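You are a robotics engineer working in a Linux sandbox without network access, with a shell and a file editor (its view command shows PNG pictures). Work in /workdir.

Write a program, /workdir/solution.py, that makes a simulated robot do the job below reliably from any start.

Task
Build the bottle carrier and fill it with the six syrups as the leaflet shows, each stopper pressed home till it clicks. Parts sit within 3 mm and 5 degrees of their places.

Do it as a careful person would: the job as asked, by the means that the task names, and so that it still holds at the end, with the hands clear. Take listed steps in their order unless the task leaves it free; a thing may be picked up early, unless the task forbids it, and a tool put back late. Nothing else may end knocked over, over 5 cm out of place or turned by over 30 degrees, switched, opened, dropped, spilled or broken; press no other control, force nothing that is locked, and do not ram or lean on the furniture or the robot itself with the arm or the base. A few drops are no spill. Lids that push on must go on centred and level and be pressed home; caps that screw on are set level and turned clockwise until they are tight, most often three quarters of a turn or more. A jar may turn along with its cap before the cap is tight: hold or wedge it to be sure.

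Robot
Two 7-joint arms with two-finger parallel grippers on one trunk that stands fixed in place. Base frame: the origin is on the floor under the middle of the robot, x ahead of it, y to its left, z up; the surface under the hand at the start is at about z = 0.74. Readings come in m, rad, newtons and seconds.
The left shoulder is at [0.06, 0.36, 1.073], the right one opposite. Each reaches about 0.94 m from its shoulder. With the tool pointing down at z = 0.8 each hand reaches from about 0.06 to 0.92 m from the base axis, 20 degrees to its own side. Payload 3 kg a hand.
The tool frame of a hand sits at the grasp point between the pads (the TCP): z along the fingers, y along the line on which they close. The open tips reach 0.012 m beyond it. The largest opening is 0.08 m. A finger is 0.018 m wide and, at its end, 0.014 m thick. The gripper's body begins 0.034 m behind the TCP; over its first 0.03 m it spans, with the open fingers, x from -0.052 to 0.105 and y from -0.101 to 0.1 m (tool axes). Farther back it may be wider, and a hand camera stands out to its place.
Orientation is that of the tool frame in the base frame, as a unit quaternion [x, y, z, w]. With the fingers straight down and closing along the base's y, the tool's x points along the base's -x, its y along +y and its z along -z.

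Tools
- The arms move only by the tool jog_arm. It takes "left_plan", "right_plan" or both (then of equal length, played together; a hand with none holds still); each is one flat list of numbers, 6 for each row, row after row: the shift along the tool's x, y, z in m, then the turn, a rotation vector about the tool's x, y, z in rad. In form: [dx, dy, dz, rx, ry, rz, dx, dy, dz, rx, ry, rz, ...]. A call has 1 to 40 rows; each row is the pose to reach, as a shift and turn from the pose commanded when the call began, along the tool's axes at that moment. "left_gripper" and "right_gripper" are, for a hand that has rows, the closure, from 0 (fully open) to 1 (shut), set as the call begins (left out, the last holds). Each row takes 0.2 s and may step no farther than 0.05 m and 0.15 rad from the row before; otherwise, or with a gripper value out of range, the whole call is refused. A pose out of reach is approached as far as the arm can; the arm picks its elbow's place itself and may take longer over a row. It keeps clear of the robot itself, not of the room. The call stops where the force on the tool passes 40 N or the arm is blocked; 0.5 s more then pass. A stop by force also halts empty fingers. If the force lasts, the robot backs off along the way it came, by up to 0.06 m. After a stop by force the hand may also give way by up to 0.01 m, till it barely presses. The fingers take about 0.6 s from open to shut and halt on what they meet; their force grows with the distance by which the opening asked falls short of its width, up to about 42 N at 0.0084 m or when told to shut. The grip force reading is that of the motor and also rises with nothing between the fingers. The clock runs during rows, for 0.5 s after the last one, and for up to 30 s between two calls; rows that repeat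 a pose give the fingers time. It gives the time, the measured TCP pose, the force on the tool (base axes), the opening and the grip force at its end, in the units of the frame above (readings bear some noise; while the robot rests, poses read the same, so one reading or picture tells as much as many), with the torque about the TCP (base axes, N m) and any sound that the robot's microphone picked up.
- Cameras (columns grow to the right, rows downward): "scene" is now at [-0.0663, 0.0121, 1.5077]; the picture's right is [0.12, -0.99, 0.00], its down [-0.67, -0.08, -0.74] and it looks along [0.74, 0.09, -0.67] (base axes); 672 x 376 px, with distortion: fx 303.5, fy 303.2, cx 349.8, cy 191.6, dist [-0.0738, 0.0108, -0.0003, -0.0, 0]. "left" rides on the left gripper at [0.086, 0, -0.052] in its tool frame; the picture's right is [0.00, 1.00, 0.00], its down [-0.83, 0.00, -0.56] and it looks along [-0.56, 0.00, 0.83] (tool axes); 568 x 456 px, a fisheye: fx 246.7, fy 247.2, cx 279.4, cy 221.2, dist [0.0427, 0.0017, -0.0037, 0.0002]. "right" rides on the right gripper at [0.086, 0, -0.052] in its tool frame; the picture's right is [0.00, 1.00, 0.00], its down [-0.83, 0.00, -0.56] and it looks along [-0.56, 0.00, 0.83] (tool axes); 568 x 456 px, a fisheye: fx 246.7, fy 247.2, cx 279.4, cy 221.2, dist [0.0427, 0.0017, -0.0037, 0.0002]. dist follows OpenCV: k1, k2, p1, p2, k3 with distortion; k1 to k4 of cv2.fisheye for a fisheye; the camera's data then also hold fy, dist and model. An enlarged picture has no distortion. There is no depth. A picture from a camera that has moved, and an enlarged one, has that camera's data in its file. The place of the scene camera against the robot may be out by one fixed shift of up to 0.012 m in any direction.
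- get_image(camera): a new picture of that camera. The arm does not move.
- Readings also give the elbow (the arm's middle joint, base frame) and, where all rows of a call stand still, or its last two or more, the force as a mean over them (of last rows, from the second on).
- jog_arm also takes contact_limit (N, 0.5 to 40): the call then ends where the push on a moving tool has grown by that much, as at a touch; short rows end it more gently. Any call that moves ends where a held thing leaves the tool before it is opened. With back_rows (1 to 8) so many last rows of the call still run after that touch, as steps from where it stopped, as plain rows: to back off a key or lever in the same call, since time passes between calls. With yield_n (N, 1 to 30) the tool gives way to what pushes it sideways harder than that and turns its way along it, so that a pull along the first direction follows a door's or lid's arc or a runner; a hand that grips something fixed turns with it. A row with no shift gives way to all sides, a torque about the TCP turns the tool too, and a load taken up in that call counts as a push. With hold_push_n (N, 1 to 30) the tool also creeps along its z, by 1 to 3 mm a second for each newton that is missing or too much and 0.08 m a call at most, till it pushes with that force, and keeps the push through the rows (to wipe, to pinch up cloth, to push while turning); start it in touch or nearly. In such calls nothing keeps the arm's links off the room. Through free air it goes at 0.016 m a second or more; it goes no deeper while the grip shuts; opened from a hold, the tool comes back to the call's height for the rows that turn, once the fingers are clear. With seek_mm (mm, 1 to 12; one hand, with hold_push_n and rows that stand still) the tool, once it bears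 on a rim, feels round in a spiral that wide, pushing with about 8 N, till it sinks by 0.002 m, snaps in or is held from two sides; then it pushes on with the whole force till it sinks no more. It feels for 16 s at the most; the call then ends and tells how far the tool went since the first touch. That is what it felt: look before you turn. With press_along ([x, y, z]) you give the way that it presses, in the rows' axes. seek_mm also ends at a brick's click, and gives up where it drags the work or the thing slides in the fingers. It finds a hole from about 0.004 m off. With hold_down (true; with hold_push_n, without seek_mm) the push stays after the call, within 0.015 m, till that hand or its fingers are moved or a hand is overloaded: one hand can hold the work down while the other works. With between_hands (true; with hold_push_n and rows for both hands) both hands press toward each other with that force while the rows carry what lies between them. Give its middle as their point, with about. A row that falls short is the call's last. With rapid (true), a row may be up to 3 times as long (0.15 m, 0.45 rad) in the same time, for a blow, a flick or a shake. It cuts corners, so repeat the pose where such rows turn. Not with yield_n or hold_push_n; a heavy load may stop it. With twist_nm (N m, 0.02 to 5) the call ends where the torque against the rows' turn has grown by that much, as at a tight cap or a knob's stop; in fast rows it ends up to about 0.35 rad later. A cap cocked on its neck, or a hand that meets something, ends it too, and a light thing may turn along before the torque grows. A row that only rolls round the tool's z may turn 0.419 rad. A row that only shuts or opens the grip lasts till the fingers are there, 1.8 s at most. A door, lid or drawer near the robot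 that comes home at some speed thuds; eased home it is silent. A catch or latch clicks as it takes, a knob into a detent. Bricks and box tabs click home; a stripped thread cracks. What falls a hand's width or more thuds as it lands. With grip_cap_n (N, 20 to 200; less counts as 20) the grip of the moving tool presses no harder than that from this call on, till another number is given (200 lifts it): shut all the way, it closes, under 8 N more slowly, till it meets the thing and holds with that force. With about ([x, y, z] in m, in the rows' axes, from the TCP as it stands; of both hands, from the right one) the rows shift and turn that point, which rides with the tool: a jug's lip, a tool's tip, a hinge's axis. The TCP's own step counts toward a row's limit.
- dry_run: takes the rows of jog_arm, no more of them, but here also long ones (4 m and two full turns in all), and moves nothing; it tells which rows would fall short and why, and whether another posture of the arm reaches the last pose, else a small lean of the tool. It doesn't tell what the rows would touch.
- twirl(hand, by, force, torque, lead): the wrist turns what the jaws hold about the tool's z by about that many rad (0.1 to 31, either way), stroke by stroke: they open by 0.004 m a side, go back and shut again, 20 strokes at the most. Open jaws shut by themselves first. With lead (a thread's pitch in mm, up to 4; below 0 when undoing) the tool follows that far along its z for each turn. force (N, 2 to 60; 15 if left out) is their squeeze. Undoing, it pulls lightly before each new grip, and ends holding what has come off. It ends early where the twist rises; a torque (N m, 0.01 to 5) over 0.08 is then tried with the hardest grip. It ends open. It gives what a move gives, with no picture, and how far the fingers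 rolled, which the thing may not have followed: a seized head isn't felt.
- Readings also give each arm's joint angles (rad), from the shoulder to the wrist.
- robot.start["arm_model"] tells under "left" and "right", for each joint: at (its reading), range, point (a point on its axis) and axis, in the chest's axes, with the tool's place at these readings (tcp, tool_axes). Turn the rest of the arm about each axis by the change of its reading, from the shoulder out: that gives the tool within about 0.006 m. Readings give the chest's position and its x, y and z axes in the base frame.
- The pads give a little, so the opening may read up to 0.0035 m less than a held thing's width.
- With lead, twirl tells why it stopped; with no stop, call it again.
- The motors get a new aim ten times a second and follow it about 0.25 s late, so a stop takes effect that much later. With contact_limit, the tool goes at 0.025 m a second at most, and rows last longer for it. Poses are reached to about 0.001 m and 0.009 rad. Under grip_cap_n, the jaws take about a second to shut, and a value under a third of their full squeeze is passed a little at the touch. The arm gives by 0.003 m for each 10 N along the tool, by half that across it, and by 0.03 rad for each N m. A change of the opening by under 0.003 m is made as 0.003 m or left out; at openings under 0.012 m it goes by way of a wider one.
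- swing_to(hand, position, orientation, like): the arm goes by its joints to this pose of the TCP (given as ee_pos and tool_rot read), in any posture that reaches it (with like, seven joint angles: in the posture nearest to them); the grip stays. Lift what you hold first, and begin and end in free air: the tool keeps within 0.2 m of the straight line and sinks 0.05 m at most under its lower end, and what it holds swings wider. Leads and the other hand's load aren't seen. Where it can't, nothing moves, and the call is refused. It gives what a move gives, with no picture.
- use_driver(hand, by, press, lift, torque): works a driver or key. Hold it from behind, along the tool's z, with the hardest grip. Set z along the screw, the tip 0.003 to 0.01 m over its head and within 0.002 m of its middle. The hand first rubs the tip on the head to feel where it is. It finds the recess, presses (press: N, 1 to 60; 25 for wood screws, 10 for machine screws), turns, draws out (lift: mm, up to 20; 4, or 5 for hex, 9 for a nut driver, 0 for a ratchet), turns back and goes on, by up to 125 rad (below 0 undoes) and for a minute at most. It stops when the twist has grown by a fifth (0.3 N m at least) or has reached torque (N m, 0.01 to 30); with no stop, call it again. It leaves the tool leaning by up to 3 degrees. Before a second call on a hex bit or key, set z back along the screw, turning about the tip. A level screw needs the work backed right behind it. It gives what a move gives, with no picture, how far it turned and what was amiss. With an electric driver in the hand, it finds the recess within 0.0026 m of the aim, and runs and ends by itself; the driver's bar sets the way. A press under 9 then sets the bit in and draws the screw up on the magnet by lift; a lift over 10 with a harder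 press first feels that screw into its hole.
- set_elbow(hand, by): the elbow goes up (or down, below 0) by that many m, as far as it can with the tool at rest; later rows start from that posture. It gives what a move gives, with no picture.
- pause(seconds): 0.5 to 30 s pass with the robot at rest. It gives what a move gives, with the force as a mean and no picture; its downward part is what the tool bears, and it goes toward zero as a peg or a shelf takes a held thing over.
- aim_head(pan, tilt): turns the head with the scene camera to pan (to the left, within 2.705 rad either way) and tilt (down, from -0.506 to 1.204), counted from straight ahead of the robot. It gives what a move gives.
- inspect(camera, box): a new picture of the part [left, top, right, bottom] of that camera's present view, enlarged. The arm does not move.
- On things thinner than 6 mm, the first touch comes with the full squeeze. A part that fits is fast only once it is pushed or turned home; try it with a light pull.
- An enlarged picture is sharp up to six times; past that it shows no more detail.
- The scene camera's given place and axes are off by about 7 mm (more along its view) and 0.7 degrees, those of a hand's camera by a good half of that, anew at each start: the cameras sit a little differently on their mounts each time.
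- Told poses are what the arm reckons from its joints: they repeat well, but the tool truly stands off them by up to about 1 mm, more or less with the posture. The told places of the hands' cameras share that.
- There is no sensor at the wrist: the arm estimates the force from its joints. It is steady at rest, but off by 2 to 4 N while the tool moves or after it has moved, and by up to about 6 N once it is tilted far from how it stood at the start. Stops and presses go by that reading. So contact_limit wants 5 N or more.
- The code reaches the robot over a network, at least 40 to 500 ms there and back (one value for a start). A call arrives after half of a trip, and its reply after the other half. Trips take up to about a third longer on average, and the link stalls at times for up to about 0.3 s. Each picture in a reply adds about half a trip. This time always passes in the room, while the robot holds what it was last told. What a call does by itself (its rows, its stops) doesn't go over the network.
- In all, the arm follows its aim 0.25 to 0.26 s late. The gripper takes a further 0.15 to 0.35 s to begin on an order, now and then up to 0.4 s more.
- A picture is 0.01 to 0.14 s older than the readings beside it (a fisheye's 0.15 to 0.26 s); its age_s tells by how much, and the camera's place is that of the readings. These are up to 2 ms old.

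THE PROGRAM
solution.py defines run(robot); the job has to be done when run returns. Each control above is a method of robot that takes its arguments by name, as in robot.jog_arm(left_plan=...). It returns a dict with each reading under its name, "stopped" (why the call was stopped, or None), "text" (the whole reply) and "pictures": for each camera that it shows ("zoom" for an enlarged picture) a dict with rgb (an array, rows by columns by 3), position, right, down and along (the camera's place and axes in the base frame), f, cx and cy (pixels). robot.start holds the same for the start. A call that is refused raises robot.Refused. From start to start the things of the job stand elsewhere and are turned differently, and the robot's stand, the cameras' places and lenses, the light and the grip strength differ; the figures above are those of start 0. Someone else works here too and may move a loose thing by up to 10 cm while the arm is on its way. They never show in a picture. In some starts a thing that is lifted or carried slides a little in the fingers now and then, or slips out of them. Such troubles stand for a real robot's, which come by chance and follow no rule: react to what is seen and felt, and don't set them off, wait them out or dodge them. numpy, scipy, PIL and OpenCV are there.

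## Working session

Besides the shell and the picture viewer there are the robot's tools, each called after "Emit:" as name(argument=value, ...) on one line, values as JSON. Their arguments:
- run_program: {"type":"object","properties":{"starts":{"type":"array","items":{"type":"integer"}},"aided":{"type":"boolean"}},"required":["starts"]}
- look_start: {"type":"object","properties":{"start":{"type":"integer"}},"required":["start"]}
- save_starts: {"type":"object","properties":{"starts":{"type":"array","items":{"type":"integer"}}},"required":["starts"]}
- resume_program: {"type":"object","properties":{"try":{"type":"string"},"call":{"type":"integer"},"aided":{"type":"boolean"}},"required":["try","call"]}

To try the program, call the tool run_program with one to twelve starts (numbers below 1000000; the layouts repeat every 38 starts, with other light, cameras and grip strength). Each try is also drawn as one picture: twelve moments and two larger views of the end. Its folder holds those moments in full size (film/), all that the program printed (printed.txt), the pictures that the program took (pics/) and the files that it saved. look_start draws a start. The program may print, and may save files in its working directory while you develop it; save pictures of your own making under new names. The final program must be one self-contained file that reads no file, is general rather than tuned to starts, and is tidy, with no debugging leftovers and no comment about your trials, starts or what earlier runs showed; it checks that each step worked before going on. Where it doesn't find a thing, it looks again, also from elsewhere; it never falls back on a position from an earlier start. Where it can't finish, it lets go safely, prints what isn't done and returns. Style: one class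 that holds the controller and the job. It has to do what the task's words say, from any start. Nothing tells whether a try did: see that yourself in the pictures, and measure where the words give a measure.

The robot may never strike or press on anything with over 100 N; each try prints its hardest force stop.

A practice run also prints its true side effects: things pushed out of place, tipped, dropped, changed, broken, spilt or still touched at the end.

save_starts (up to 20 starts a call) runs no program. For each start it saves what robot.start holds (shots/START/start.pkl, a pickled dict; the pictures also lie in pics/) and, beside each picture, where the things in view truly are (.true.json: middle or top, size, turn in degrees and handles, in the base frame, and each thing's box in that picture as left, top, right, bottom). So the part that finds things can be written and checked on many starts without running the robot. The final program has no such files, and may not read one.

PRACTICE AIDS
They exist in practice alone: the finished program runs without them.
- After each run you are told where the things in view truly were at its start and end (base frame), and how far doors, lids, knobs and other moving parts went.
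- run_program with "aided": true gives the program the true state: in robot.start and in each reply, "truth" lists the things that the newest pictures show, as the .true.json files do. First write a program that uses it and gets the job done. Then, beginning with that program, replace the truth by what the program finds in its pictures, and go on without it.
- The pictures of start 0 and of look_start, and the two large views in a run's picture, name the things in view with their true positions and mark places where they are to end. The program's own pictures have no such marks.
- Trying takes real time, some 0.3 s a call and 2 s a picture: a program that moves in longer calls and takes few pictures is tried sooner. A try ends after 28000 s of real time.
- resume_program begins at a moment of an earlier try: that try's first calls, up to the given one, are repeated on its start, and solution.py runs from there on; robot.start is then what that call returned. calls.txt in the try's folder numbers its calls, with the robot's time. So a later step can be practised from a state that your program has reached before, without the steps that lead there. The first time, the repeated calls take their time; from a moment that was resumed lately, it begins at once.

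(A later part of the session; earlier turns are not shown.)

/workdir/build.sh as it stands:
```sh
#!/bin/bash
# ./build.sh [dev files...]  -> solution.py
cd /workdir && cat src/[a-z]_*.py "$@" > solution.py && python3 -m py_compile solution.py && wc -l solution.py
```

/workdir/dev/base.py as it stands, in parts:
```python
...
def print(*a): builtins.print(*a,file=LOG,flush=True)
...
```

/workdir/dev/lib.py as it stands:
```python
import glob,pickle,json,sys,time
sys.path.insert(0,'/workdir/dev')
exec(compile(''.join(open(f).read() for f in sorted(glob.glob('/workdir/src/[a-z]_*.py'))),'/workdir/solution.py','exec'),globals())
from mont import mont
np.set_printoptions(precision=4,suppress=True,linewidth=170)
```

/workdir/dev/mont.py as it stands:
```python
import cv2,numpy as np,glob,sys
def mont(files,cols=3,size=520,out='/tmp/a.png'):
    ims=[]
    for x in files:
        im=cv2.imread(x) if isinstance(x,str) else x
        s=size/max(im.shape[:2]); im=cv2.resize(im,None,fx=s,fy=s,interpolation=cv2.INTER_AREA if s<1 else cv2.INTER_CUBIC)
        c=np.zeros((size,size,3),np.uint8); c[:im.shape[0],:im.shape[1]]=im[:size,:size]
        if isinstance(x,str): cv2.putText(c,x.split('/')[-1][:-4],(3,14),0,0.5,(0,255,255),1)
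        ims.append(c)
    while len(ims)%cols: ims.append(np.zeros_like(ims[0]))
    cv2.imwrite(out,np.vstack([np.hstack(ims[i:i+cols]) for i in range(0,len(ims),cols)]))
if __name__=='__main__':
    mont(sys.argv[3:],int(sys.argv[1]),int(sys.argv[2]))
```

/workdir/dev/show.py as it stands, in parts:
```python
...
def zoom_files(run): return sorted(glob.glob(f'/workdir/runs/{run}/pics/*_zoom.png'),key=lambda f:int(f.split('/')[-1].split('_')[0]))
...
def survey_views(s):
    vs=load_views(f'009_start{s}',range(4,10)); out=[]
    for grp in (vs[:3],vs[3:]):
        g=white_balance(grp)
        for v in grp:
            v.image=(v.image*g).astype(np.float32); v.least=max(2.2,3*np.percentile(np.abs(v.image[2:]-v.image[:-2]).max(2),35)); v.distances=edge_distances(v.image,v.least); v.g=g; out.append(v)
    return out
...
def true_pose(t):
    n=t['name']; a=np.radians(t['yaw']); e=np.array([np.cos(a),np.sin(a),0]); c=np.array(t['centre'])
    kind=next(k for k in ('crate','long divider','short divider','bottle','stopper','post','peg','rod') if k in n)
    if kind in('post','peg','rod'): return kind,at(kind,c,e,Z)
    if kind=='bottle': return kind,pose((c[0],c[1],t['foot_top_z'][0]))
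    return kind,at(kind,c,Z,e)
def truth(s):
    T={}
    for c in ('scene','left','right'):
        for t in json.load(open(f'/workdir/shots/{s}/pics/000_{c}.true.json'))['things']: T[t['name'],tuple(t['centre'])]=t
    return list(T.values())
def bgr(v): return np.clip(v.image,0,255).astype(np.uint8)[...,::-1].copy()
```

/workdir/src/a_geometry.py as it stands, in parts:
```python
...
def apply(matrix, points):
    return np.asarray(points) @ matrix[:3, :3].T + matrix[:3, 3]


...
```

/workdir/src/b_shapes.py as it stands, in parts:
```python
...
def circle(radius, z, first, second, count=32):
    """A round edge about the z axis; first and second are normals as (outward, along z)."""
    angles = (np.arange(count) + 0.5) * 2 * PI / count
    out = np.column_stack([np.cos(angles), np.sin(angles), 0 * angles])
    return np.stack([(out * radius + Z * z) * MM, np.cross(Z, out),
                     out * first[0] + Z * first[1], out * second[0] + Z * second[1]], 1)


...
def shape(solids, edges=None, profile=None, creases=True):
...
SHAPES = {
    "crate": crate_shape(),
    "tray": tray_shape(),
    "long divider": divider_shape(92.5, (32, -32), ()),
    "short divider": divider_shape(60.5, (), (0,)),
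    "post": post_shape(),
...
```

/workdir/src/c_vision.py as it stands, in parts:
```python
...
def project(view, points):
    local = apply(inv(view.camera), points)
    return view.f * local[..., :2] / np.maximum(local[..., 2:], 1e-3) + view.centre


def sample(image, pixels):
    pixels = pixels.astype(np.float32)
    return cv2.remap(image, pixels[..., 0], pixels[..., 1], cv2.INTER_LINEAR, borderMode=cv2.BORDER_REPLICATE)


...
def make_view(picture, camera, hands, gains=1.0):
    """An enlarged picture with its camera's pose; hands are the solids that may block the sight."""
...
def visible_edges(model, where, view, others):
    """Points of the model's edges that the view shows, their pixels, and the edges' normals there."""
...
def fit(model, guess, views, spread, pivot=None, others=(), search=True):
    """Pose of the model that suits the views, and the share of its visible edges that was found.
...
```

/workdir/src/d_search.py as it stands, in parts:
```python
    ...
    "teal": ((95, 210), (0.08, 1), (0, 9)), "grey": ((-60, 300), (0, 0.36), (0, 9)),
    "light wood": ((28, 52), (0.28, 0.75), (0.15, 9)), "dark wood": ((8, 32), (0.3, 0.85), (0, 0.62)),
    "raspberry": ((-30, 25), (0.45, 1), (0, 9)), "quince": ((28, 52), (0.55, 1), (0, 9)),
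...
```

View /tmp/a.png

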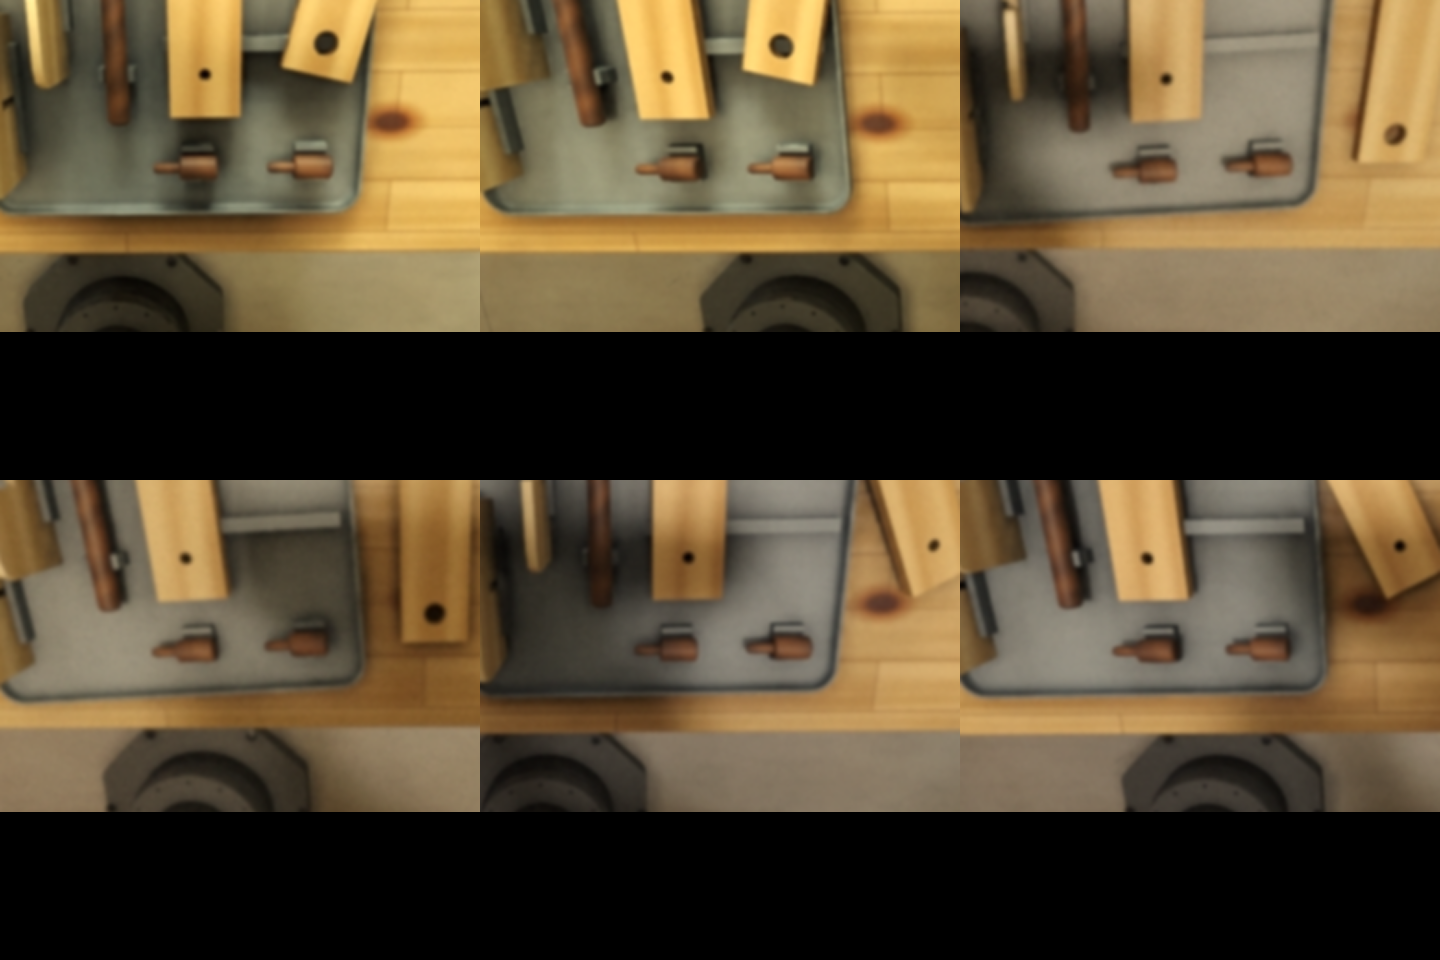

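```bash
cd /workdir && cat > dev/t.py <<'E'
from show import *
for s in (0,2,3,6,8,10,15,19):
    vs=survey_views(s); parts=pickle.load(open(f'/workdir/dev/parts{s}.pkl','rb'))
    out=[]
    for kind in ('peg','rod','stopper','post'):
        px=[]
        PP=[p.pose for p in parts if p.kind==kind]
        if kind=='peg': PP=[true_pose(t)[1] for t in truth(s) if 'peg' in t['name']] or PP
        for W in PP:
            pts=apply(W,SHAPES[kind].core)
            for v in vs:
                if abs(v.camera[1,3]-W[1,3])>0.3: continue
                u=project(v,pts); ok=((u>0)&(u<v.image.shape[1::-1])).all(1); px.append(sample(v.image,u[None])[0,ok])
        h=cv2.cvtColor(np.vstack(px)[None]/255,cv2.COLOR_RGB2HSV)[0]
        q=np.percentile(h,[10,50,90],axis=0)
        out.append(f"{kind} H{q[:,0].round().astype(int)} S{(q[:,1]*100).astype(int)} V{(q[:,2]*100).astype(int)}")
    print(s,*out)
E
python3 dev/t.py
```

```text
0 peg H[24 27 29] S[55 62 66] V[40 56 66] rod H[24 26 27] S[52 60 66] V[35 45 54] stopper H[22 24 26] S[47 54 60] V[25 36 43] post H[38 40 41] S[51 56 61] V[ 78  97 101]
2 peg H[22 24 25] S[55 58 62] V[37 48 54] rod H[21 23 34] S[37 57 64] V[26 39 63] stopper H[21 23 24] S[45 54 62] V[25 42 49] post H[34 36 37] S[48 52 57] V[55 80 85]
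3 peg H[23 24 25] S[57 59 62] V[38 48 55] rod H[22 23 25] S[55 59 67] V[26 41 51] stopper H[22 24 27] S[46 57 63] V[25 44 52] post H[35 36 38] S[48 52 57] V[58 81 86]
6 peg H[23 26 27] S[57 59 62] V[37 48 55] rod H[23 25 27] S[53 58 63] V[35 46 52] stopper H[22 24 31] S[55 63 68] V[29 45 56] post H[37 38 39] S[48 52 58] V[77 82 85]
8 peg H[23 25 26] S[55 59 62] V[36 48 56] rod H[23 24 26] S[55 59 66] V[28 43 51] stopper H[24 26 30] S[45 59 64] V[24 47 56] post H[34 37 38] S[48 52 66] V[53 81 85]
10 peg H[22 23 25] S[53 57 60] V[30 42 52] rod H[22 23 24] S[51 55 61] V[31 39 47] stopper H[22 23 25] S[41 53 57] V[33 42 50] post H[33 35 36] S[47 52 64] V[50 79 85]
15 peg H[23 25 26] S[50 55 60] V[38 48 59] rod H[23 24 27] S[48 54 58] V[36 44 53] stopper H[22 23 34] S[44 55 59] V[24 37 45] post H[35 36 38] S[46 50 55] V[68 82 87]
19 peg H[21 22 23] S[52 55 58] V[36 44 51] rod H[21 22 23] S[51 55 62] V[24 37 47] stopper H[22 24 26] S[41 52 60] V[22 41 50] post H[33 35 36] S[47 52 59] V[51 82 86]
```

```bash
cd /workdir && sed -i 's/"dark wood": ((8, 32), (0.3, 0.85), (0, 0.62))/"dark wood": ((8, 31), (0.3, 0.85), (0, 0.72))/' src/d_search.py && python3 dev/det.py 0 2 3 6 8 10 15 19 && python3 dev/plan.py 0 2 3 6 8 10 15 19
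```

```text
start 0 18.0 s 23; start 2 15.4 s 23; start 3 15.3 s 23; start 6 19.5 s 23; start 8 17.8 s 23; start 10 15.6 s 23; start 15 13.2 s 23; start 19 14.0 s 23; 
crate    0.77/0.00/1.3 0.79/0.00/1.3 0.79/0.00/0.6 0.71/0.11/1.3 0.80/0.00/0.3 0.80/0.00/1.7 0.80/0.00/0.9 0.80/0.00/1.2
tray     0.47/0.11/0.0 0.52/0.08/0.0 0.45/0.15/0.0 0.47/0.16/0.0 0.56/0.10/0.0 0.57/0.10/0.0 0.54/0.06/0.0 0.50/0.13/0.0
long div 0.70/0.36/1.7 0.65/0.37/2.2 0.66/0.34/1.6 0.63/0.41/1.7 0.67/0.36/1.8 0.72/0.42/0.9 0.67/0.41/0.8 0.67/0.35/1.4
short di 0.69/0.39/1.1 0.66/0.39/2.7 0.67/0.41/2.1 0.63/0.42/2.6 0.68/0.38/1.5 0.66/0.39/1.4 0.71/0.40/1.3 0.70/0.43/1.7
post     0.71/0.41/1.2 0.77/0.47/0.8 0.74/0.38/2.1 0.66/0.40/2.0 0.65/0.34/1.3 0.75/0.35/1.4 0.70/0.45/1.3 0.74/0.47/1.5
rod      0.68/0.00/0.8 0.67/0.33/0.8 0.65/0.44/1.8 0.65/0.50/1.9 0.70/0.27/1.6 0.70/0.24/1.4 0.67/0.43/1.3 0.71/0.00/2.0
bottle   0.60/0.31/2.6 0.62/0.20/3.9 0.68/0.23/3.1 0.67/0.33/2.5 0.64/0.30/3.0 0.65/0.25/2.7 0.62/0.22/3.3 0.63/0.24/3.3
stopper  0.72/0.38/0.9 0.70/0.46/2.3 0.63/0.33/1.5 0.63/0.35/0.9 0.66/0.45/0.8 0.66/0.29/0.7 0.66/0.31/1.4 0.68/0.43/1.8
peg      0.59/0.00/1.3 0.57/0.00/1.0 0.53/0.37/3.3 0.53/0.00/3.0 0.48/0.00/1.5 0.54/0.00/1.9 0.60/0.36/1.4 0.52/0.43/2.1
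0 crate(0.64,0.15) 0.0/inf lo0.7/78 sh0.6/78 sh0.8/68 bo0.0/90 bo0.1/90 bo0.0/90 bo0.0/90 bo0.0/90 bo0.3/80 st0.0/90 st0.0/90 st0.0/90 st0.0/90 st0.3/78 st0.9/62 po0.1/0x1:0.2 po1.2/14 pe0.1/0x1:0.8 pe2.0/27 ro0.1/16 1s
2 crate(0.64,0.13) 0.0/1.8 lo0.5/78 sh0.4/78 sh0.6/78 bo0.0/90 bo0.1/90 bo0.0/90 bo0.0/90 bo0.0/90 bo0.3/80 st0.0/90 st0.0/90 st0.0/90 st0.0/90 st0.3/78 st0.9/62 po0.0/0x1:0.2 po0.3/0x2:0.5 pe0.1/0x1:0.8 pe2.0/27 ro0.1/16 1s
3 crate(0.63,0.12) 0.0/inf lo0.4/78 sh0.4/78 sh0.4/78 bo0.0/90 bo0.1/90 bo0.0/90 bo0.0/90 bo0.0/90 bo0.3/80 st0.0/90 st0.0/90 st0.0/90 st0.0/90 st0.3/78 st1.0/62 po0.0/0x1:0.2 po1.2/20 pe0.1/0x1:0.8 pe2.0/27 ro0.1/16 1s
6 crate(0.69,0.06) 0.0/2.2 lo0.7/78 sh0.4/78 sh1.2/68 bo0.3/80 bo0.5/80 bo0.0/90 bo0.0/90 bo0.0/90 bo0.5/80 st0.3/78 st0.0/90 st0.0/90 st0.3/78 st0.8/70 st2.1/62 po0.3/-12x1:0.3 poXXX pe0.1/0x1:0.8 pe2.0/27 ro0.4/16 1s
8 crate(0.64,0.08) 0.0/2.1 lo0.4/78 sh0.4/78 sh0.4/78 bo0.0/90 bo0.2/90 bo0.0/90 bo0.0/90 bo0.0/90 bo0.3/80 st0.0/90 st0.0/90 st0.0/90 st0.0/90 st0.3/78 st1.1/62 po0.0/0x1:0.3 poXXX pe0.1/0x1:0.8 pe2.0/27 ro0.1/16 1s
10 crate(0.69,0.06) 0.0/0.5 lo0.6/78 sh0.4/78 sh1.1/68 bo0.3/80 bo0.5/80 bo0.0/90 bo0.0/90 bo0.0/90 bo0.4/80 st0.3/78 st0.0/90 st0.3/78 st0.3/78 st0.9/62 stXXX po0.3/-12x1:0.3 poXXX pe0.1/0x1:0.8 pe2.0/27 ro0.1/16 1s
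15 crate(0.64,0.03) 0.1/1.2 lo0.4/78 sh0.4/78 sh0.4/78 bo0.0/90 bo0.0/90 bo0.0/90 bo0.0/90 bo0.0/90 bo0.0/90 st0.0/90 st0.0/90 st0.0/90 st0.0/90 st0.3/78 st1.1/62 po0.0/0x1:0.3 po0.3/0x2:0.4 pe0.1/0x1:0.8 pe2.0/27 ro0.1/16 1s
19 crate(0.64,0.12) 0.0/2.1 lo0.4/78 sh0.4/78 sh0.5/78 bo0.0/90 bo0.1/90 bo0.0/90 bo0.0/90 bo0.0/90 bo0.3/80 st0.0/90 st0.0/90 st0.0/90 st0.0/90 st0.3/78 st0.9/62 po0.0/0x1:0.2 po0.2/0x2:0.5 pe0.1/0x1:0.8 pe2.0/27 ro0.1/16 1s
```

```bash
cd /workdir && ./build.sh dev/dbg.py
```

```text
1266 solution.py
```

Emit:
run_program(starts=[0])

```text
start 0: the program ran to its end; ended at 289 s after 173 calls; force stops 0; side effects: carrier bottle is still touched; picture: runs/010_start0/film.png
truly, at the start (base frame, m): carrier crate middle [0.8, 0.142, 0.77], turned 68.0 degrees; handle post middle [0.77, -0.184, 0.762], turned 0.0 degrees; locking peg middle [0.61, -0.169, 0.761], turned -90.0 degrees; short divider middle [0.662, -0.041, 0.78], turned 0.0 degrees; handle post middle [0.797, -0.29, 0.762], turned 167.0 degrees; locking peg middle [0.611, -0.254, 0.761], turned -90.0 degrees; short divider middle [0.818, -0.041, 0.78], turned 0.0 degrees; long divider middle [0.77, -0.081, 0.78], turned 0.0 degrees; handle rod middle [0.77, -0.122, 0.764], turned 0.0 degrees; raspberry syrup bottle middle [0.62, 0.555, 0.826], turned -90.0 degrees; raspberry syrup bottle middle [0.8, 0.555, 0.826], turned -90.0 degrees; quince syrup bottle middle [0.71, 0.555, 0.826], turned -90.0 degrees; quince syrup bottle middle [0.71, 0.46, 0.826], turned -90.0 degrees; mint syrup bottle middle [0.8, 0.46, 0.826], turned -90.0 degrees; mint syrup bottle middle [0.62, 0.46, 0.826], turned -90.0 degrees; cork stopper middle [0.615, 0.385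, 0.758], turned -90.0 degrees
truly, at the end (base frame, m): carrier crate middle [0.646, 0.147, 0.77], turned 91.0 degrees; handle post middle [0.77, -0.184, 0.762], turned 0.0 degrees; locking peg middle [0.61, -0.169, 0.761], turned -90.0 degrees; short divider middle [0.646, 0.18, 0.784], turned 1.0 degrees; handle post middle [0.797, -0.29, 0.762], turned 167.0 degrees; locking peg middle [0.611, -0.254, 0.761], turned -90.0 degrees; short divider middle [0.647, 0.116, 0.784], turned 1.0 degrees; long divider middle [0.646, 0.148, 0.784], turned 91.0 degrees; handle rod middle [0.77, -0.122, 0.764], turned 0.0 degrees; raspberry syrup bottle middle [0.62, 0.555, 0.826], turned -90.0 degrees; raspberry syrup bottle middle [0.8, 0.555, 0.826], turned -90.0 degrees; quince syrup bottle middle [0.71, 0.555, 0.826], turned -90.0 degrees; quince syrup bottle middle [0.678, 0.148, 0.905], turned -135.0 degrees; mint syrup bottle middle [0.615, 0.082, 0.83], turned -158.0 degrees; mint syrup bottle middle [0.68, 0.083, 0.83], turned -135.0 degrees; cork stopper middle [0.615, 0.385, 0.758], turned -90.0 degrees
^^^^^^^^^^
  File "solution.py", line 1251, in g
    r = f(self, *a, **k)
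  File "solution.py", line 1151, in insert
    self.line_up(slot, held, fitting.depth + 3 * MM)
    ~~~~~~~~~~~~^^^^^^^^^^^^^^^^^^^^^^^^^^^^^^^^^^^^
  File "solution.py", line 1118, in line_up
    raise Mishap(f"the place of the {slot.kind} is not where it was")
<run_path>.Mishap: the place of the bottle is not where it was
```

```bash
cd /workdir && cut -c1-150 runs/010_start0/log.txt | grep -v '^end' | sed -n '18,150p'
```

```text
#24 t59.0 r n26 [0.4908 -0.4809 1.0999] F[1.8 -0.3 0.1] g80.1/0.0 
#25 t60.8 r n6 [0.45 -0.5 1.0998] F[0.9 -0.1 -0.8] g80.1/0.1 
#26 t65.2 l n19 [0.7384 0.1657 0.8342] F[-1.1 0.6 0.9] g28.3/0.0 {'g': 0.65}
   fit0 crate 0.85 d[-0.1 -1.4 1. ][ 1. -2. -0.]
#28 t66.7 l n1 [0.738 0.1643 0.8158] F[-1.4 0.8 2.5] g18.2/0.1 {'g': 0.77}
#29 t69.0 l n9 [0.7383 0.1643 0.7858] F[0.4 2.1 0.9] g18.2/0.2 {'cl': 8}
#30 t71.0 l n5 [0.7383 0.1644 0.7859] F[0.7 2.0 1.1] g8.0/41.3 {'g': 1.0}
#31 t72.6 l n5 [0.7377 0.1649 0.8053] F[1.9 2.2 -6.0] g8.0/42.2 
#32 t77.4 l n21 [0.579 0.1458 0.8058] F[1.4 1.2 -3.8] g8.0/42.3 
#33 t80.2 l n11 [0.5795 0.1456 0.7861] F[1.1 0.3 -4.6] g8.0/42.6 {'cl': 8}
#34 t82.1 l n5 [0.5797 0.1457 0.7861] F[1.1 0.7 -1.0] g17.8/0.0 {'g': 0.77}
#35 t84.1 l n7 [0.5794 0.1459 0.8456] F[1.6 0.6 1.6] g17.8/0.1 
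   fit1 crate 0.90 d[ 0.4 -0.1 -0.4][-0. 1. 1.]
== fetch @36 long divider
== pick @36 right long divider cost 0.66 slope 78 [ 0.   0.  59.6] [ 0.77 -0.08  0.8   0.03 -0.21  0.  ] stretch 0.640
#37 t88.1 l n16 [0.4499 0.5009 1.1001] F[0.7 1.5 0.0] g17.8/0.0 
#38 t92.6 r n16 [0.7688 -0.0815 0.8529] F[0.0 -0.3 -0.8] g26.2/0.1 {'g': 0.68}
   fit2 long divider 0.91 d[-0.2 -0.5 0.8][-15.  2. -1.]
#40 t94.1 r n1 [0.7689 -0.0814 0.8342] F[0.2 -0.8 0.1] g16.4/0.0 {'g': 0.8}
#41 t96.6 r n9 [0.7692 -0.0817 0.8039] F[0.9 0.0 -0.6] g16.4/0.0 {'cl': 8}
#42 t98.6 r n5 [0.7691 -0.0816 0.8041] F[0.9 0.0 -0.6] g5.9/41.7 {'g': 1.0}
#43 t100.2 r n5 [0.7688 -0.0815 0.8236] F[0.2 0.6 -1.5] g5.9/41.5 
== insert @43 long divider 
#44 t105.2 r n22 [0.6443 0.1456 0.8797] F[-0.1 -1.2 -0.3] g5.9/42.2 
   fit3 long divider in hand 0.89 d[-0.5 -0.  0.4][-0. 5. 1.]
   fit4 crate 0.89 d[-0. -0. -0.3][-3. -0. -1.]
#47 t106.8 r n3 [0.6456 0.1451 0.8621] F[-0.3 0.1 -0.3] g5.9/41.9 
   fit5 long divider in hand 0.88 d[-0. -0. -0.1][ 1. -1. -0.]
   fit6 crate 0.85 d[0.1 1.1 0.4][-2. -1. 1.]
#50 t108.3 r n2 [0.6443 0.1472 0.8628] F[0.1 -0.2 -1.1] g5.9/41.8 
   fit7 long divider in hand 0.89 d[-0. 0. -0.][-0. -0. -0.]
   fit8 crate 0.89 d[-0.  0.2 -0.3][ 0. -1. -1.]
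#53 t109.7 r n2 [0.6454 0.1463 0.8615] F[0.0 -0.7 -0.5] g5.9/41.6 
   fit9 long divider in hand 0.89 d[0. 0. 0.][-1. 1. 0.]
   fit10 crate 0.84 d[-0.1 1.1 0.1][ 1. -1. 1.]
#56 t111.1 r n2 [0.6442 0.1481 0.8628] F[1.1 -0.4 -1.3] g5.9/42.6 
   fit11 long divider in hand 0.92 d[-0. -0. 0.][ 1. -1. -0.]
   fit12 crate 0.80 d[ 0.1 -1.  0.1][-2. -1. 0.]
#59 t112.5 r n2 [0.6443 0.148 0.8628] F[1.2 -0.3 -1.3] g5.9/41.8 
#60 t115.0 r n9 [0.6452 0.1467 0.856] F[-1.6 -2.7 4.5] g5.9/42.1 {'cl': 9}
#61 t118.6 r n15 [0.645 0.1472 0.8107] F[0.6 -1.4 -1.7] g5.9/41.6 {'cl': 9}
#62 t120.4 r n6 [0.6452 0.1474 0.8078] F[-1.0 -1.7 4.8] g5.9/41.8 {'cl': 9}
height 0.0003741041317960603
#63 t121.4 r n2 [0.6454 0.1466 0.8079] F[-1.3 -1.7 4.1] g5.9/41.7 
#64 t123.5 r n5 [0.6453 0.1467 0.807] F[-0.2 -0.4 -0.1] g16.1/0.1 {'g': 0.8}
#65 t124.9 r n4 [0.6444 0.1397 0.8412] F[0.7 -0.4 -1.4] g16.1/0.0 
   fit13 long divider 0.87 d[-0.6 -0.3 0.6][ 1. 15. 0.]
seen True [-0.6 0.2 1.1][11. -0. 6.]
== fetch @66 short divider
== pick @66 right short divider cost 0.62 slope 78 [-26.    0.   60.6] [ 0.64 -0.04  0.8  -0.01 -0.21  0.  ] stretch 0.541
#67 t129.9 r n21 [0.6349 -0.0413 0.8538] F[0.1 0.8 -0.3] g25.9/0.1 {'g': 0.68}
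   fit14 short divider 0.83 d[-1.5 0.4 1.9][6. 5. 2.]
#69 t131.4 r n1 [0.6336 -0.0414 0.8364] F[0.4 -0.1 -0.2] g16.1/0.0 {'g': 0.8}
#70 t133.7 r n9 [0.634 -0.042 0.8062] F[1.2 -0.3 -0.3] g16.1/0.0 {'cl': 8}
#71 t135.9 r n5 [0.6341 -0.042 0.8061] F[0.8 -0.4 0.0] g5.9/42.4 {'g': 1.0}
#72 t137.5 r n5 [0.6341 -0.0413 0.8261] F[0.6 0.0 -1.9] g5.9/41.5 
== insert @72 short divider 
#73 t140.7 r n13 [0.6182 0.18 0.8999] F[0.7 0.3 -0.5] g5.9/42.0 
   fit15 short divider in hand 0.85 d[-2.8 -0.  1.1][-2. -1. -1.]
   fit16 crate 0.93 d[0.8 0.2 0.2][3. 1. 5.]
#76 t142.3 r n3 [0.6154 0.179 0.884] F[1.6 -0.4 -0.5] g5.9/42.0 
   fit17 short divider in hand 0.90 d[1. 0. 0.3][ 1. -29. -0.]
   fit18 crate 0.91 d[ 0.1 -0.4 -0. ][-0. 0. -1.]
#79 t143.7 r n2 [0.618 0.1793 0.8843] F[-0.3 0.0 0.1] g5.9/41.6 
#80 t146.1 r n9 [0.6177 0.1791 0.8754] F[1.1 1.2 -1.2] g5.9/42.1 {'cl': 9}
#81 t150.9 r n21 [0.6177 0.1786 0.813] F[0.4 -0.1 -0.5] g5.9/42.5 {'cl': 9}
#82 t152.7 r n6 [0.6177 0.1793 0.8102] F[-2.4 0.5 3.4] g5.9/42.5 {'cl': 9}
height 0.0012631698996147245
#83 t153.7 r n2 [0.6178 0.1792 0.8101] F[-2.0 0.8 2.1] g5.9/41.4 
#84 t155.6 r n5 [0.6177 0.1788 0.8086] F[0.8 0.7 -0.5] g16.1/0.1 {'g': 0.8}
#85 t157.0 r n4 [0.6112 0.178 0.843] F[0.2 0.4 -1.6] g16.1/0.1 
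   fit19 short divider 0.96 d[-1.4 -0.1 0.3][-1. 23. -4.]
seen True [-1.2 0.6 1.4][ 2. 13. 2.]
== fetch @86 short divider
== pick @86 right short divider cost 0.81 slope 68 [-26.    0.   61.5] [ 0.79 -0.04  0.81  0.   -0.38  3.15] stretch 0.653
#87 t163.2 r n26 [0.7562 0.0011 0.8577] F[-0.6 -0.6 -0.1] g25.9/0.0 {'g': 0.68}
#88 t165.4 r n8 [0.7908 -0.0416 0.8545] F[-0.7 -0.1 -0.3] g25.9/0.1 {'g': 0.68}
   fit20 short divider 0.92 d[-0.1 0.1 1.7][ 0. -15. -1.]
#90 t166.9 r n1 [0.7902 -0.0414 0.8359] F[0.3 1.3 -0.2] g16.1/0.0 {'g': 0.8}
#91 t169.2 r n9 [0.7904 -0.0413 0.8066] F[0.2 0.3 0.4] g16.1/0.0 {'cl': 8}
#92 t171.2 r n5 [0.7904 -0.0414 0.8065] F[0.3 0.5 0.4] g5.9/42.1 {'g': 1.0}
#93 t172.8 r n5 [0.7908 -0.0408 0.8268] F[-0.2 -0.4 -1.1] g5.9/41.9 
== insert @93 short divider 
#94 t175.8 r n12 [0.62 0.1155 0.9003] F[0.6 0.3 -0.2] g5.9/42.1 
   fit21 short divider in hand 0.90 d[ 0.2 0. -0.1][-2. -7. 0.]
   fit22 crate 0.90 d[-1.  1.3 -0.7][-3. 1. 0.]
#97 t177.4 r n3 [0.6194 0.1171 0.8841] F[-0.8 0.8 -0.8] g5.9/42.2 
   fit23 short divider in hand 0.89 d[ 0.5 0.1 -1.2][ 1. -19. -1.]
   fit24 crate 0.91 d[ 0.4 -0.5 0.2][ 0. 1. -1.]
#100 t178.8 r n2 [0.6195 0.1153 0.8826] F[-1.0 0.3 0.6] g5.9/41.9 
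   fit25 short divider in hand 0.90 d[ 0.1 0. -0.1][-1. -3. -1.]
   fit26 crate 0.96 d[-0.3 -0.  0.1][0. 1. 1.]
#103 t180.3 r n2 [0.6191 0.1165 0.8821] F[-0.1 0.7 0.5] g5.9/42.2 
   fit27 short divider in hand 0.90 d[ 0.1 -0. -0.1][ 1. -3. 0.]
   fit28 crate 0.94 d[-0.2 0.2 -0.3][-1. 1. 1.]
#106 t181.8 r n2 [0.6192 0.1164 0.8822] F[-0.1 0.7 0.5] g5.9/42.4 
   fit29 short divider in hand 0.92 d[-0.9 -0.1 2.6][-1. 38. 1.]
   fit30 crate 0.95 d[ 0.1 -0.1 0.1][ 0. 1. -0.]
#109 t183.2 r n2 [0.6194 0.1156 0.8851] F[0.5 0.2 0.0] g5.9/42.2 
#110 t185.6 r n9 [0.6196 0.1155 0.877] F[-1.2 0.4 0.4] g5.9/41.4 {'cl': 9}
#111 t190.6 r n22 [0.6196 0.1157 0.8136] F[-0.9 1.7 -1.0] g5.9/42.1 {'cl': 9}
#112 t192.3 r n6 [0.6196 0.1161 0.8108] F[-1.2 -0.7 3.9] g5.9/41.8 {'cl': 9}
height 0.0014382360275640993
#113 t193.3 r n2 [0.6196 0.1157 0.8107] F[-1.4 -0.2 3.1] g5.9/41.9 
#114 t195.3 r n5 [0.6197 0.1158 0.8095] F[-0.3 0.8 0.2] g16.1/0.1 {'g': 0.8}
#115 t196.7 r n4 [0.6067 0.1153 0.8419] F[0.7 0.6 -0.6] g16.1/0.1 
   fit31 short divider 0.88 d[-0.6 0.3 1.8][ 4. -18. -4.]
seen True [1.6 0.8 3.1][ 7. -35.  2.]
== fetch @116 bottle
== pick @116 left bottle cost 0.01 slope 90 [  0.   0. 146.] [ 0.62  0.46  0.89 -0.    0.   -1.18] stretch 0.482
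#117 t203.3 r n29 [0.4781 -0.3874 1.0624] F[0.5 -0.1 -0.3] g16.1/0.1 
#118 t205.1 r n6 [0.4501 -0.4993 1.1013] F[0.4 0.0 -0.4] g16.1/0.0 
#119 t208.1 l n12 [0.6202 0.4602 0.9411] F[0.8 1.2 1.0] g45.8/0.0 {'g': 0.43}
   fit32 bottle 0.92 d[-0.3 -0. -1.6][ 4. 0. -0.]
#121 t209.6 l n1 [0.6195 0.459 0.92] F[0.7 1.2 1.0] g36.0/0.1 {'g': 0.55}
#122 t211.9 l n9 [0.6196 0.4592 0.8897] F[2.5 -0.2 0.8] g36.0/0.1 {'cl': 8}
#123 t213.9 l n5 [0.6198 0.4593 0.8898] F[2.9 -0.2 1.2] g25.9/41.9 {'g': 1.0}
#124 t215.5 l n5 [0.6195 0.4597 0.9093] F[1.3 1.3 -5.3] g25.9/42.1 
== insert @124 bottle 
#125 t219.5 l n17 [0.6784 0.0852 0.9851] F[0.6 1.7 -4.0] g25.9/42.3 
   fit33 bottle in hand 0.88 d[-0.1 -0.1 -0. ][-0. -0. -0.]
   fit34 crate 0.88 d[ 0.7 -1.6 0.6][-0. -1. -2.]
#128 t221.2 l n3 [0.6782 0.0832 0.9692] F[1.2 0.5 -3.2] g25.9/42.1 
   fit35 bottle in hand 0.86 d[-0.1 0.  0. ][ 0. 1. -0.]
   fit36 crate 0.89 d[0.3 0. 0.3][ 2. -0. 3.]
#131 t222.6 l n2 [0.6781 0.0843 0.9689] F[1.7 0.5 -3.2] g25.9/42.3 
   fit37 bottle in hand 0.85 d[ 0.1 0. -0. ][-0. -1. -0.]
   fit38 crate 0.89 d[ 0. -0.1 -0.1][ 0. -1. -1.]
#134 t224.1 l n2 [0.6793 0.0842 0.9693] F[2.1 0.4 -3.2] g25.9/42.1 
#135 t226.5 l n9 [0.679 0.084 0.9611] F[2.7 0.5 -3.4] g25.9/41.9 {'cl': 7}
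#136 t231.3 l n21 [0.6792 0.0838 0.8986] F[0.7 1.1 -3.7] g25.9/42.3 {'cl': 7}
#137 t233.0 l n6 [0.6797 0.0838 0.8941] F[0.5 1.5 0.3] g25.9/42.5 {'cl': 7}
height 3.3956987141148254e-05
```

View /workdir/runs/010_start0/film.png

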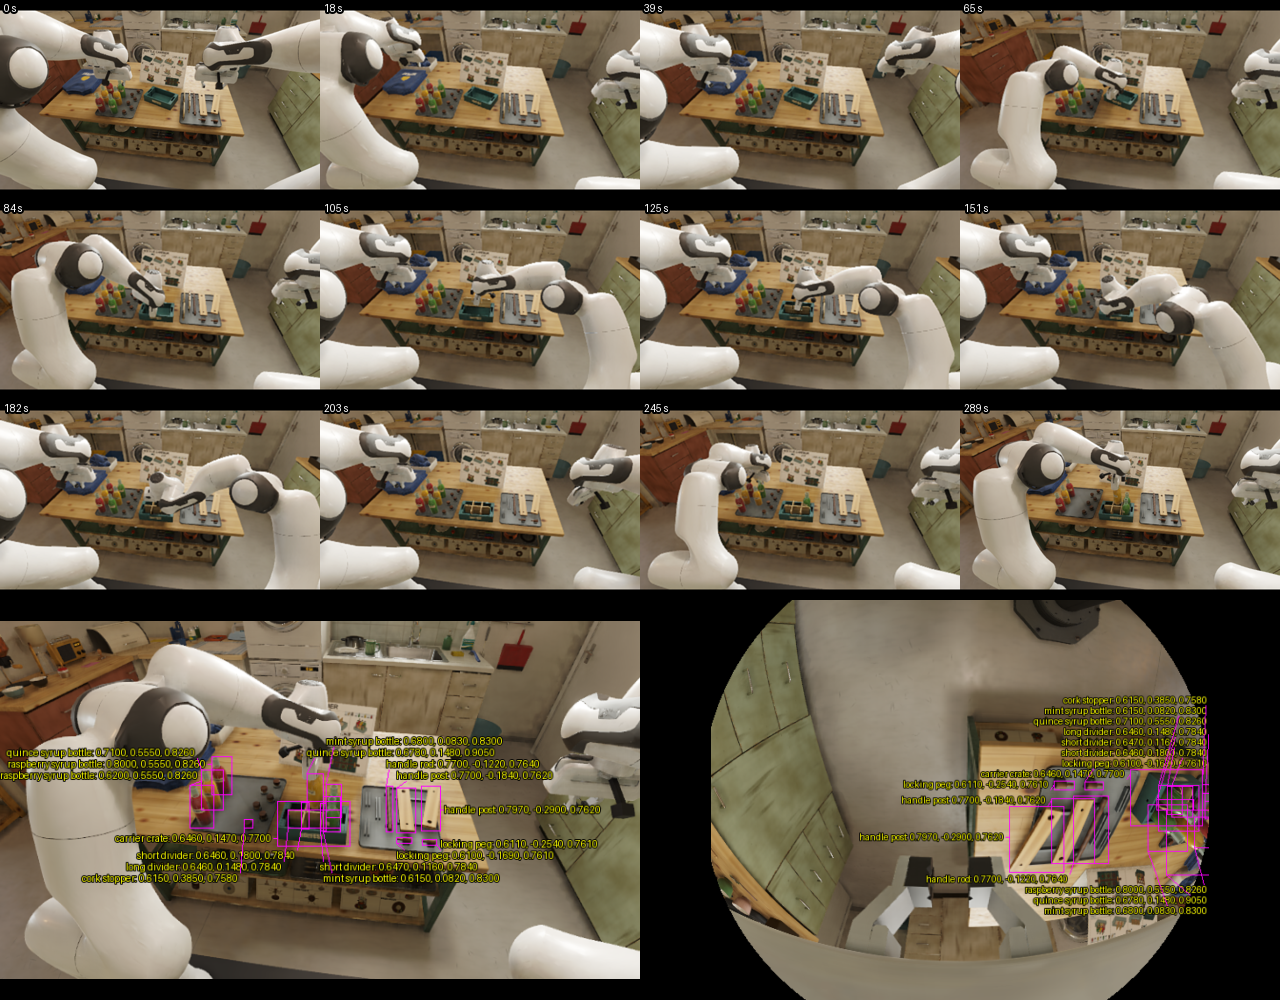

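```bash
cd /workdir && cut -c1-150 runs/010_start0/log.txt | grep -v '^end' | sed -n '151,215p' | grep -v '^ *File\|\^\^\|~~'
cat >> dev/show.py <<'E'
def load_run(run):
    if '_' not in run: run=os.path.basename(sorted(glob.glob(f'/workdir/runs/{int(run):03d}_*'))[0])
    d=pickle.load(open(f'/workdir/runs/{run}/views.pkl','rb')); F=zoom_files(run); F=F[len(F)-len(d['views']):]; memo={}
    def view(i):
        if i not in memo:
            v=d['views'][i]; memo[i]=make_view(dict(v['picture'],rgb=cv2.imread(F[i])[...,::-1]),v['camera'],v['hands'],v['gains'])
        return memo[i]
    return d,view
E
sed -i 's/^import glob,pickle,json,sys,time/import glob,pickle,json,sys,time,os/' dev/lib.py
cat > dev/fits.py <<'E'
# python3 dev/fits.py RUN cols size fit[,fit..] ... : overlays of the logged fits (groups share views)
from show import *
d,view=load_run(sys.argv[1]); ims=[]
for grp in sys.argv[4:]:
    fs=[d['fits'][int(i)] for i in grp.split(',')]
    for i in fs[0]['views']:
        v=view(i); im=bgr(v)
        for f,col in zip(fs,((255,0,255),(0,255,255),(0,0,255))):
            _,px,_=visible_edges(SHAPES[f['kind']],f['where'],v,[f['others']] if f['others'] is not None else [])
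            for a,b in px: cv2.circle(im,(int(round(a*16)),int(round(b*16))),16,col,-1,cv2.LINE_AA,4)
        cv2.putText(im,f"{grp} v{i}",(3,16),0,0.6,(255,255,0),1); ims.append(im)
mont(ims,int(sys.argv[2]),int(sys.argv[3]))
E
python3 dev/fits.py 10 3 500 5,6 29,30 -2,-1
```

```text
#138 t234.0 l n2 [0.6796 0.0838 0.8941] F[0.7 1.6 0.6] g25.9/42.4 
#139 t235.8 l n5 [0.6796 0.0835 0.8934] F[0.7 1.6 0.2] g36.0/0.0 {'g': 0.55}
#140 t237.2 l n4 [0.6793 0.0835 0.9278] F[0.3 0.5 -1.8] g36.0/0.1 
   fit39 bottle 0.92 d[-0.2 -0.8 0.2][ 6. -1. -0.]
seen True [ 0.5 -0.6 0.2][ 0. -3. 0.]
== fetch @141 bottle
== pick @141 left bottle cost 0.13 slope 90 [  0.   0. 146.] [ 0.8   0.46  0.89  0.   -0.   -0.39] stretch 0.658
#142 t241.6 l n18 [0.7993 0.4592 0.9411] F[-0.5 1.4 -0.2] g45.8/0.1 {'g': 0.43}
   fit40 bottle 0.82 d[ 1.6 -0.7 -1.4][-1. 1. -0.]
#144 t243.1 l n1 [0.801 0.4595 0.9201] F[0.4 1.3 0.8] g36.0/0.0 {'g': 0.55}
#145 t245.4 l n9 [0.8009 0.4592 0.8903] F[1.9 2.1 1.6] g36.0/0.2 {'cl': 8}
#146 t247.4 l n5 [0.8009 0.4592 0.8903] F[2.2 2.2 1.8] g25.2/41.9 {'g': 1.0}
#147 t249.0 l n5 [0.8002 0.4594 0.9097] F[0.4 0.5 -3.0] g25.2/41.8 
== insert @147 bottle 
#148 t254.5 l n23 [0.6144 0.0824 0.9858] F[0.2 -0.1 -3.0] g25.2/41.9 
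   fit41 bottle in hand 0.88 d[ 0.6 -0.  0.3][-1. -1. -0.]
   fit42 crate 0.96 d[-0.2 0.5 -0.6][-2. -0. -1.]
#151 t256.1 l n3 [0.6148 0.0827 0.9689] F[0.5 0.9 -2.5] g25.2/42.3 
   fit43 bottle in hand 0.89 d[ 0.1 -0. -0. ][-1. 0. -0.]
   fit44 crate 1.00 d[ 0.3 -0.3 -0.1][ 1. -0. 3.]
#154 t257.6 l n2 [0.6148 0.0826 0.969] F[0.7 0.7 -2.5] g25.2/41.6 
#155 t260.0 l n9 [0.6152 0.0828 0.9605] F[0.9 1.5 -2.4] g25.2/41.6 {'cl': 7}
#156 t265.0 l n22 [0.6144 0.082 0.898] F[2.2 -0.4 -1.6] g25.2/42.2 {'cl': 7}
#157 t266.8 l n6 [0.6147 0.0814 0.8944] F[1.0 -0.7 3.7] g25.2/42.0 {'cl': 7}
height 0.0006084007704184602
#158 t267.7 l n2 [0.6146 0.0822 0.8947] F[1.3 -1.6 1.9] g25.2/41.8 
#159 t270.1 l n5 [0.6145 0.0822 0.8947] F[1.0 -0.3 1.9] g35.3/0.0 {'g': 0.56}
#160 t271.5 l n4 [0.6146 0.0824 0.9285] F[1.0 0.0 0.6] g35.3/0.0 
   fit45 bottle 0.88 d[-0.3 -0.7 -0. ][ 7. -0. 0.]
seen True [-0.2 0.4 0.9][-1. -2. -0.]
== fetch @161 bottle
== pick @161 left bottle cost 0.00 slope 90 [  0.   0. 146.] [ 0.71  0.46  0.89 -0.   -0.   -0.79] stretch 0.569
#162 t274.9 l n13 [0.7087 0.4602 0.9417] F[-0.1 0.6 0.5] g46.2/0.0 {'g': 0.43}
   fit46 bottle 0.88 d[ 0.6 -0.3 -1.3][2. 1. 0.]
#164 t276.4 l n1 [0.7097 0.4596 0.9202] F[1.8 0.8 -0.5] g36.0/0.1 {'g': 0.55}
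#165 t278.8 l n9 [0.7098 0.4593 0.8905] F[1.2 0.6 0.6] g36.0/0.1 {'cl': 8}
#166 t280.8 l n5 [0.7099 0.4594 0.8904] F[1.6 0.7 0.5] g25.5/42.1 {'g': 1.0}
#167 t282.4 l n5 [0.7103 0.4594 0.9104] F[1.2 0.3 -4.1] g25.5/41.8 
== insert @167 bottle 
#168 t286.6 l n18 [0.6779 0.1473 0.9842] F[-1.1 2.2 -1.0] g25.5/41.8 
   fit47 bottle in hand 0.89 d[-0.2 -0.  0.3][-1. 2. 0.]
   fit48 crate 0.87 d[-0.2 0.  0.9][ 0. 0. -2.]
#171 t288.3 l n3 [0.6772 0.1471 0.9691] F[-1.7 2.1 -2.9] g25.5/41.9 
   fit49 bottle in hand 0.87 d[ 0.1 -0. -0. ][0. 0. 0.]
   fit50 crate 0.87 d[-0.2 -0.1 0.3][-0. -0. -0.]
Traceback (most recent call last):
<run_path>.Mishap: the place of the bottle is not where it was
```

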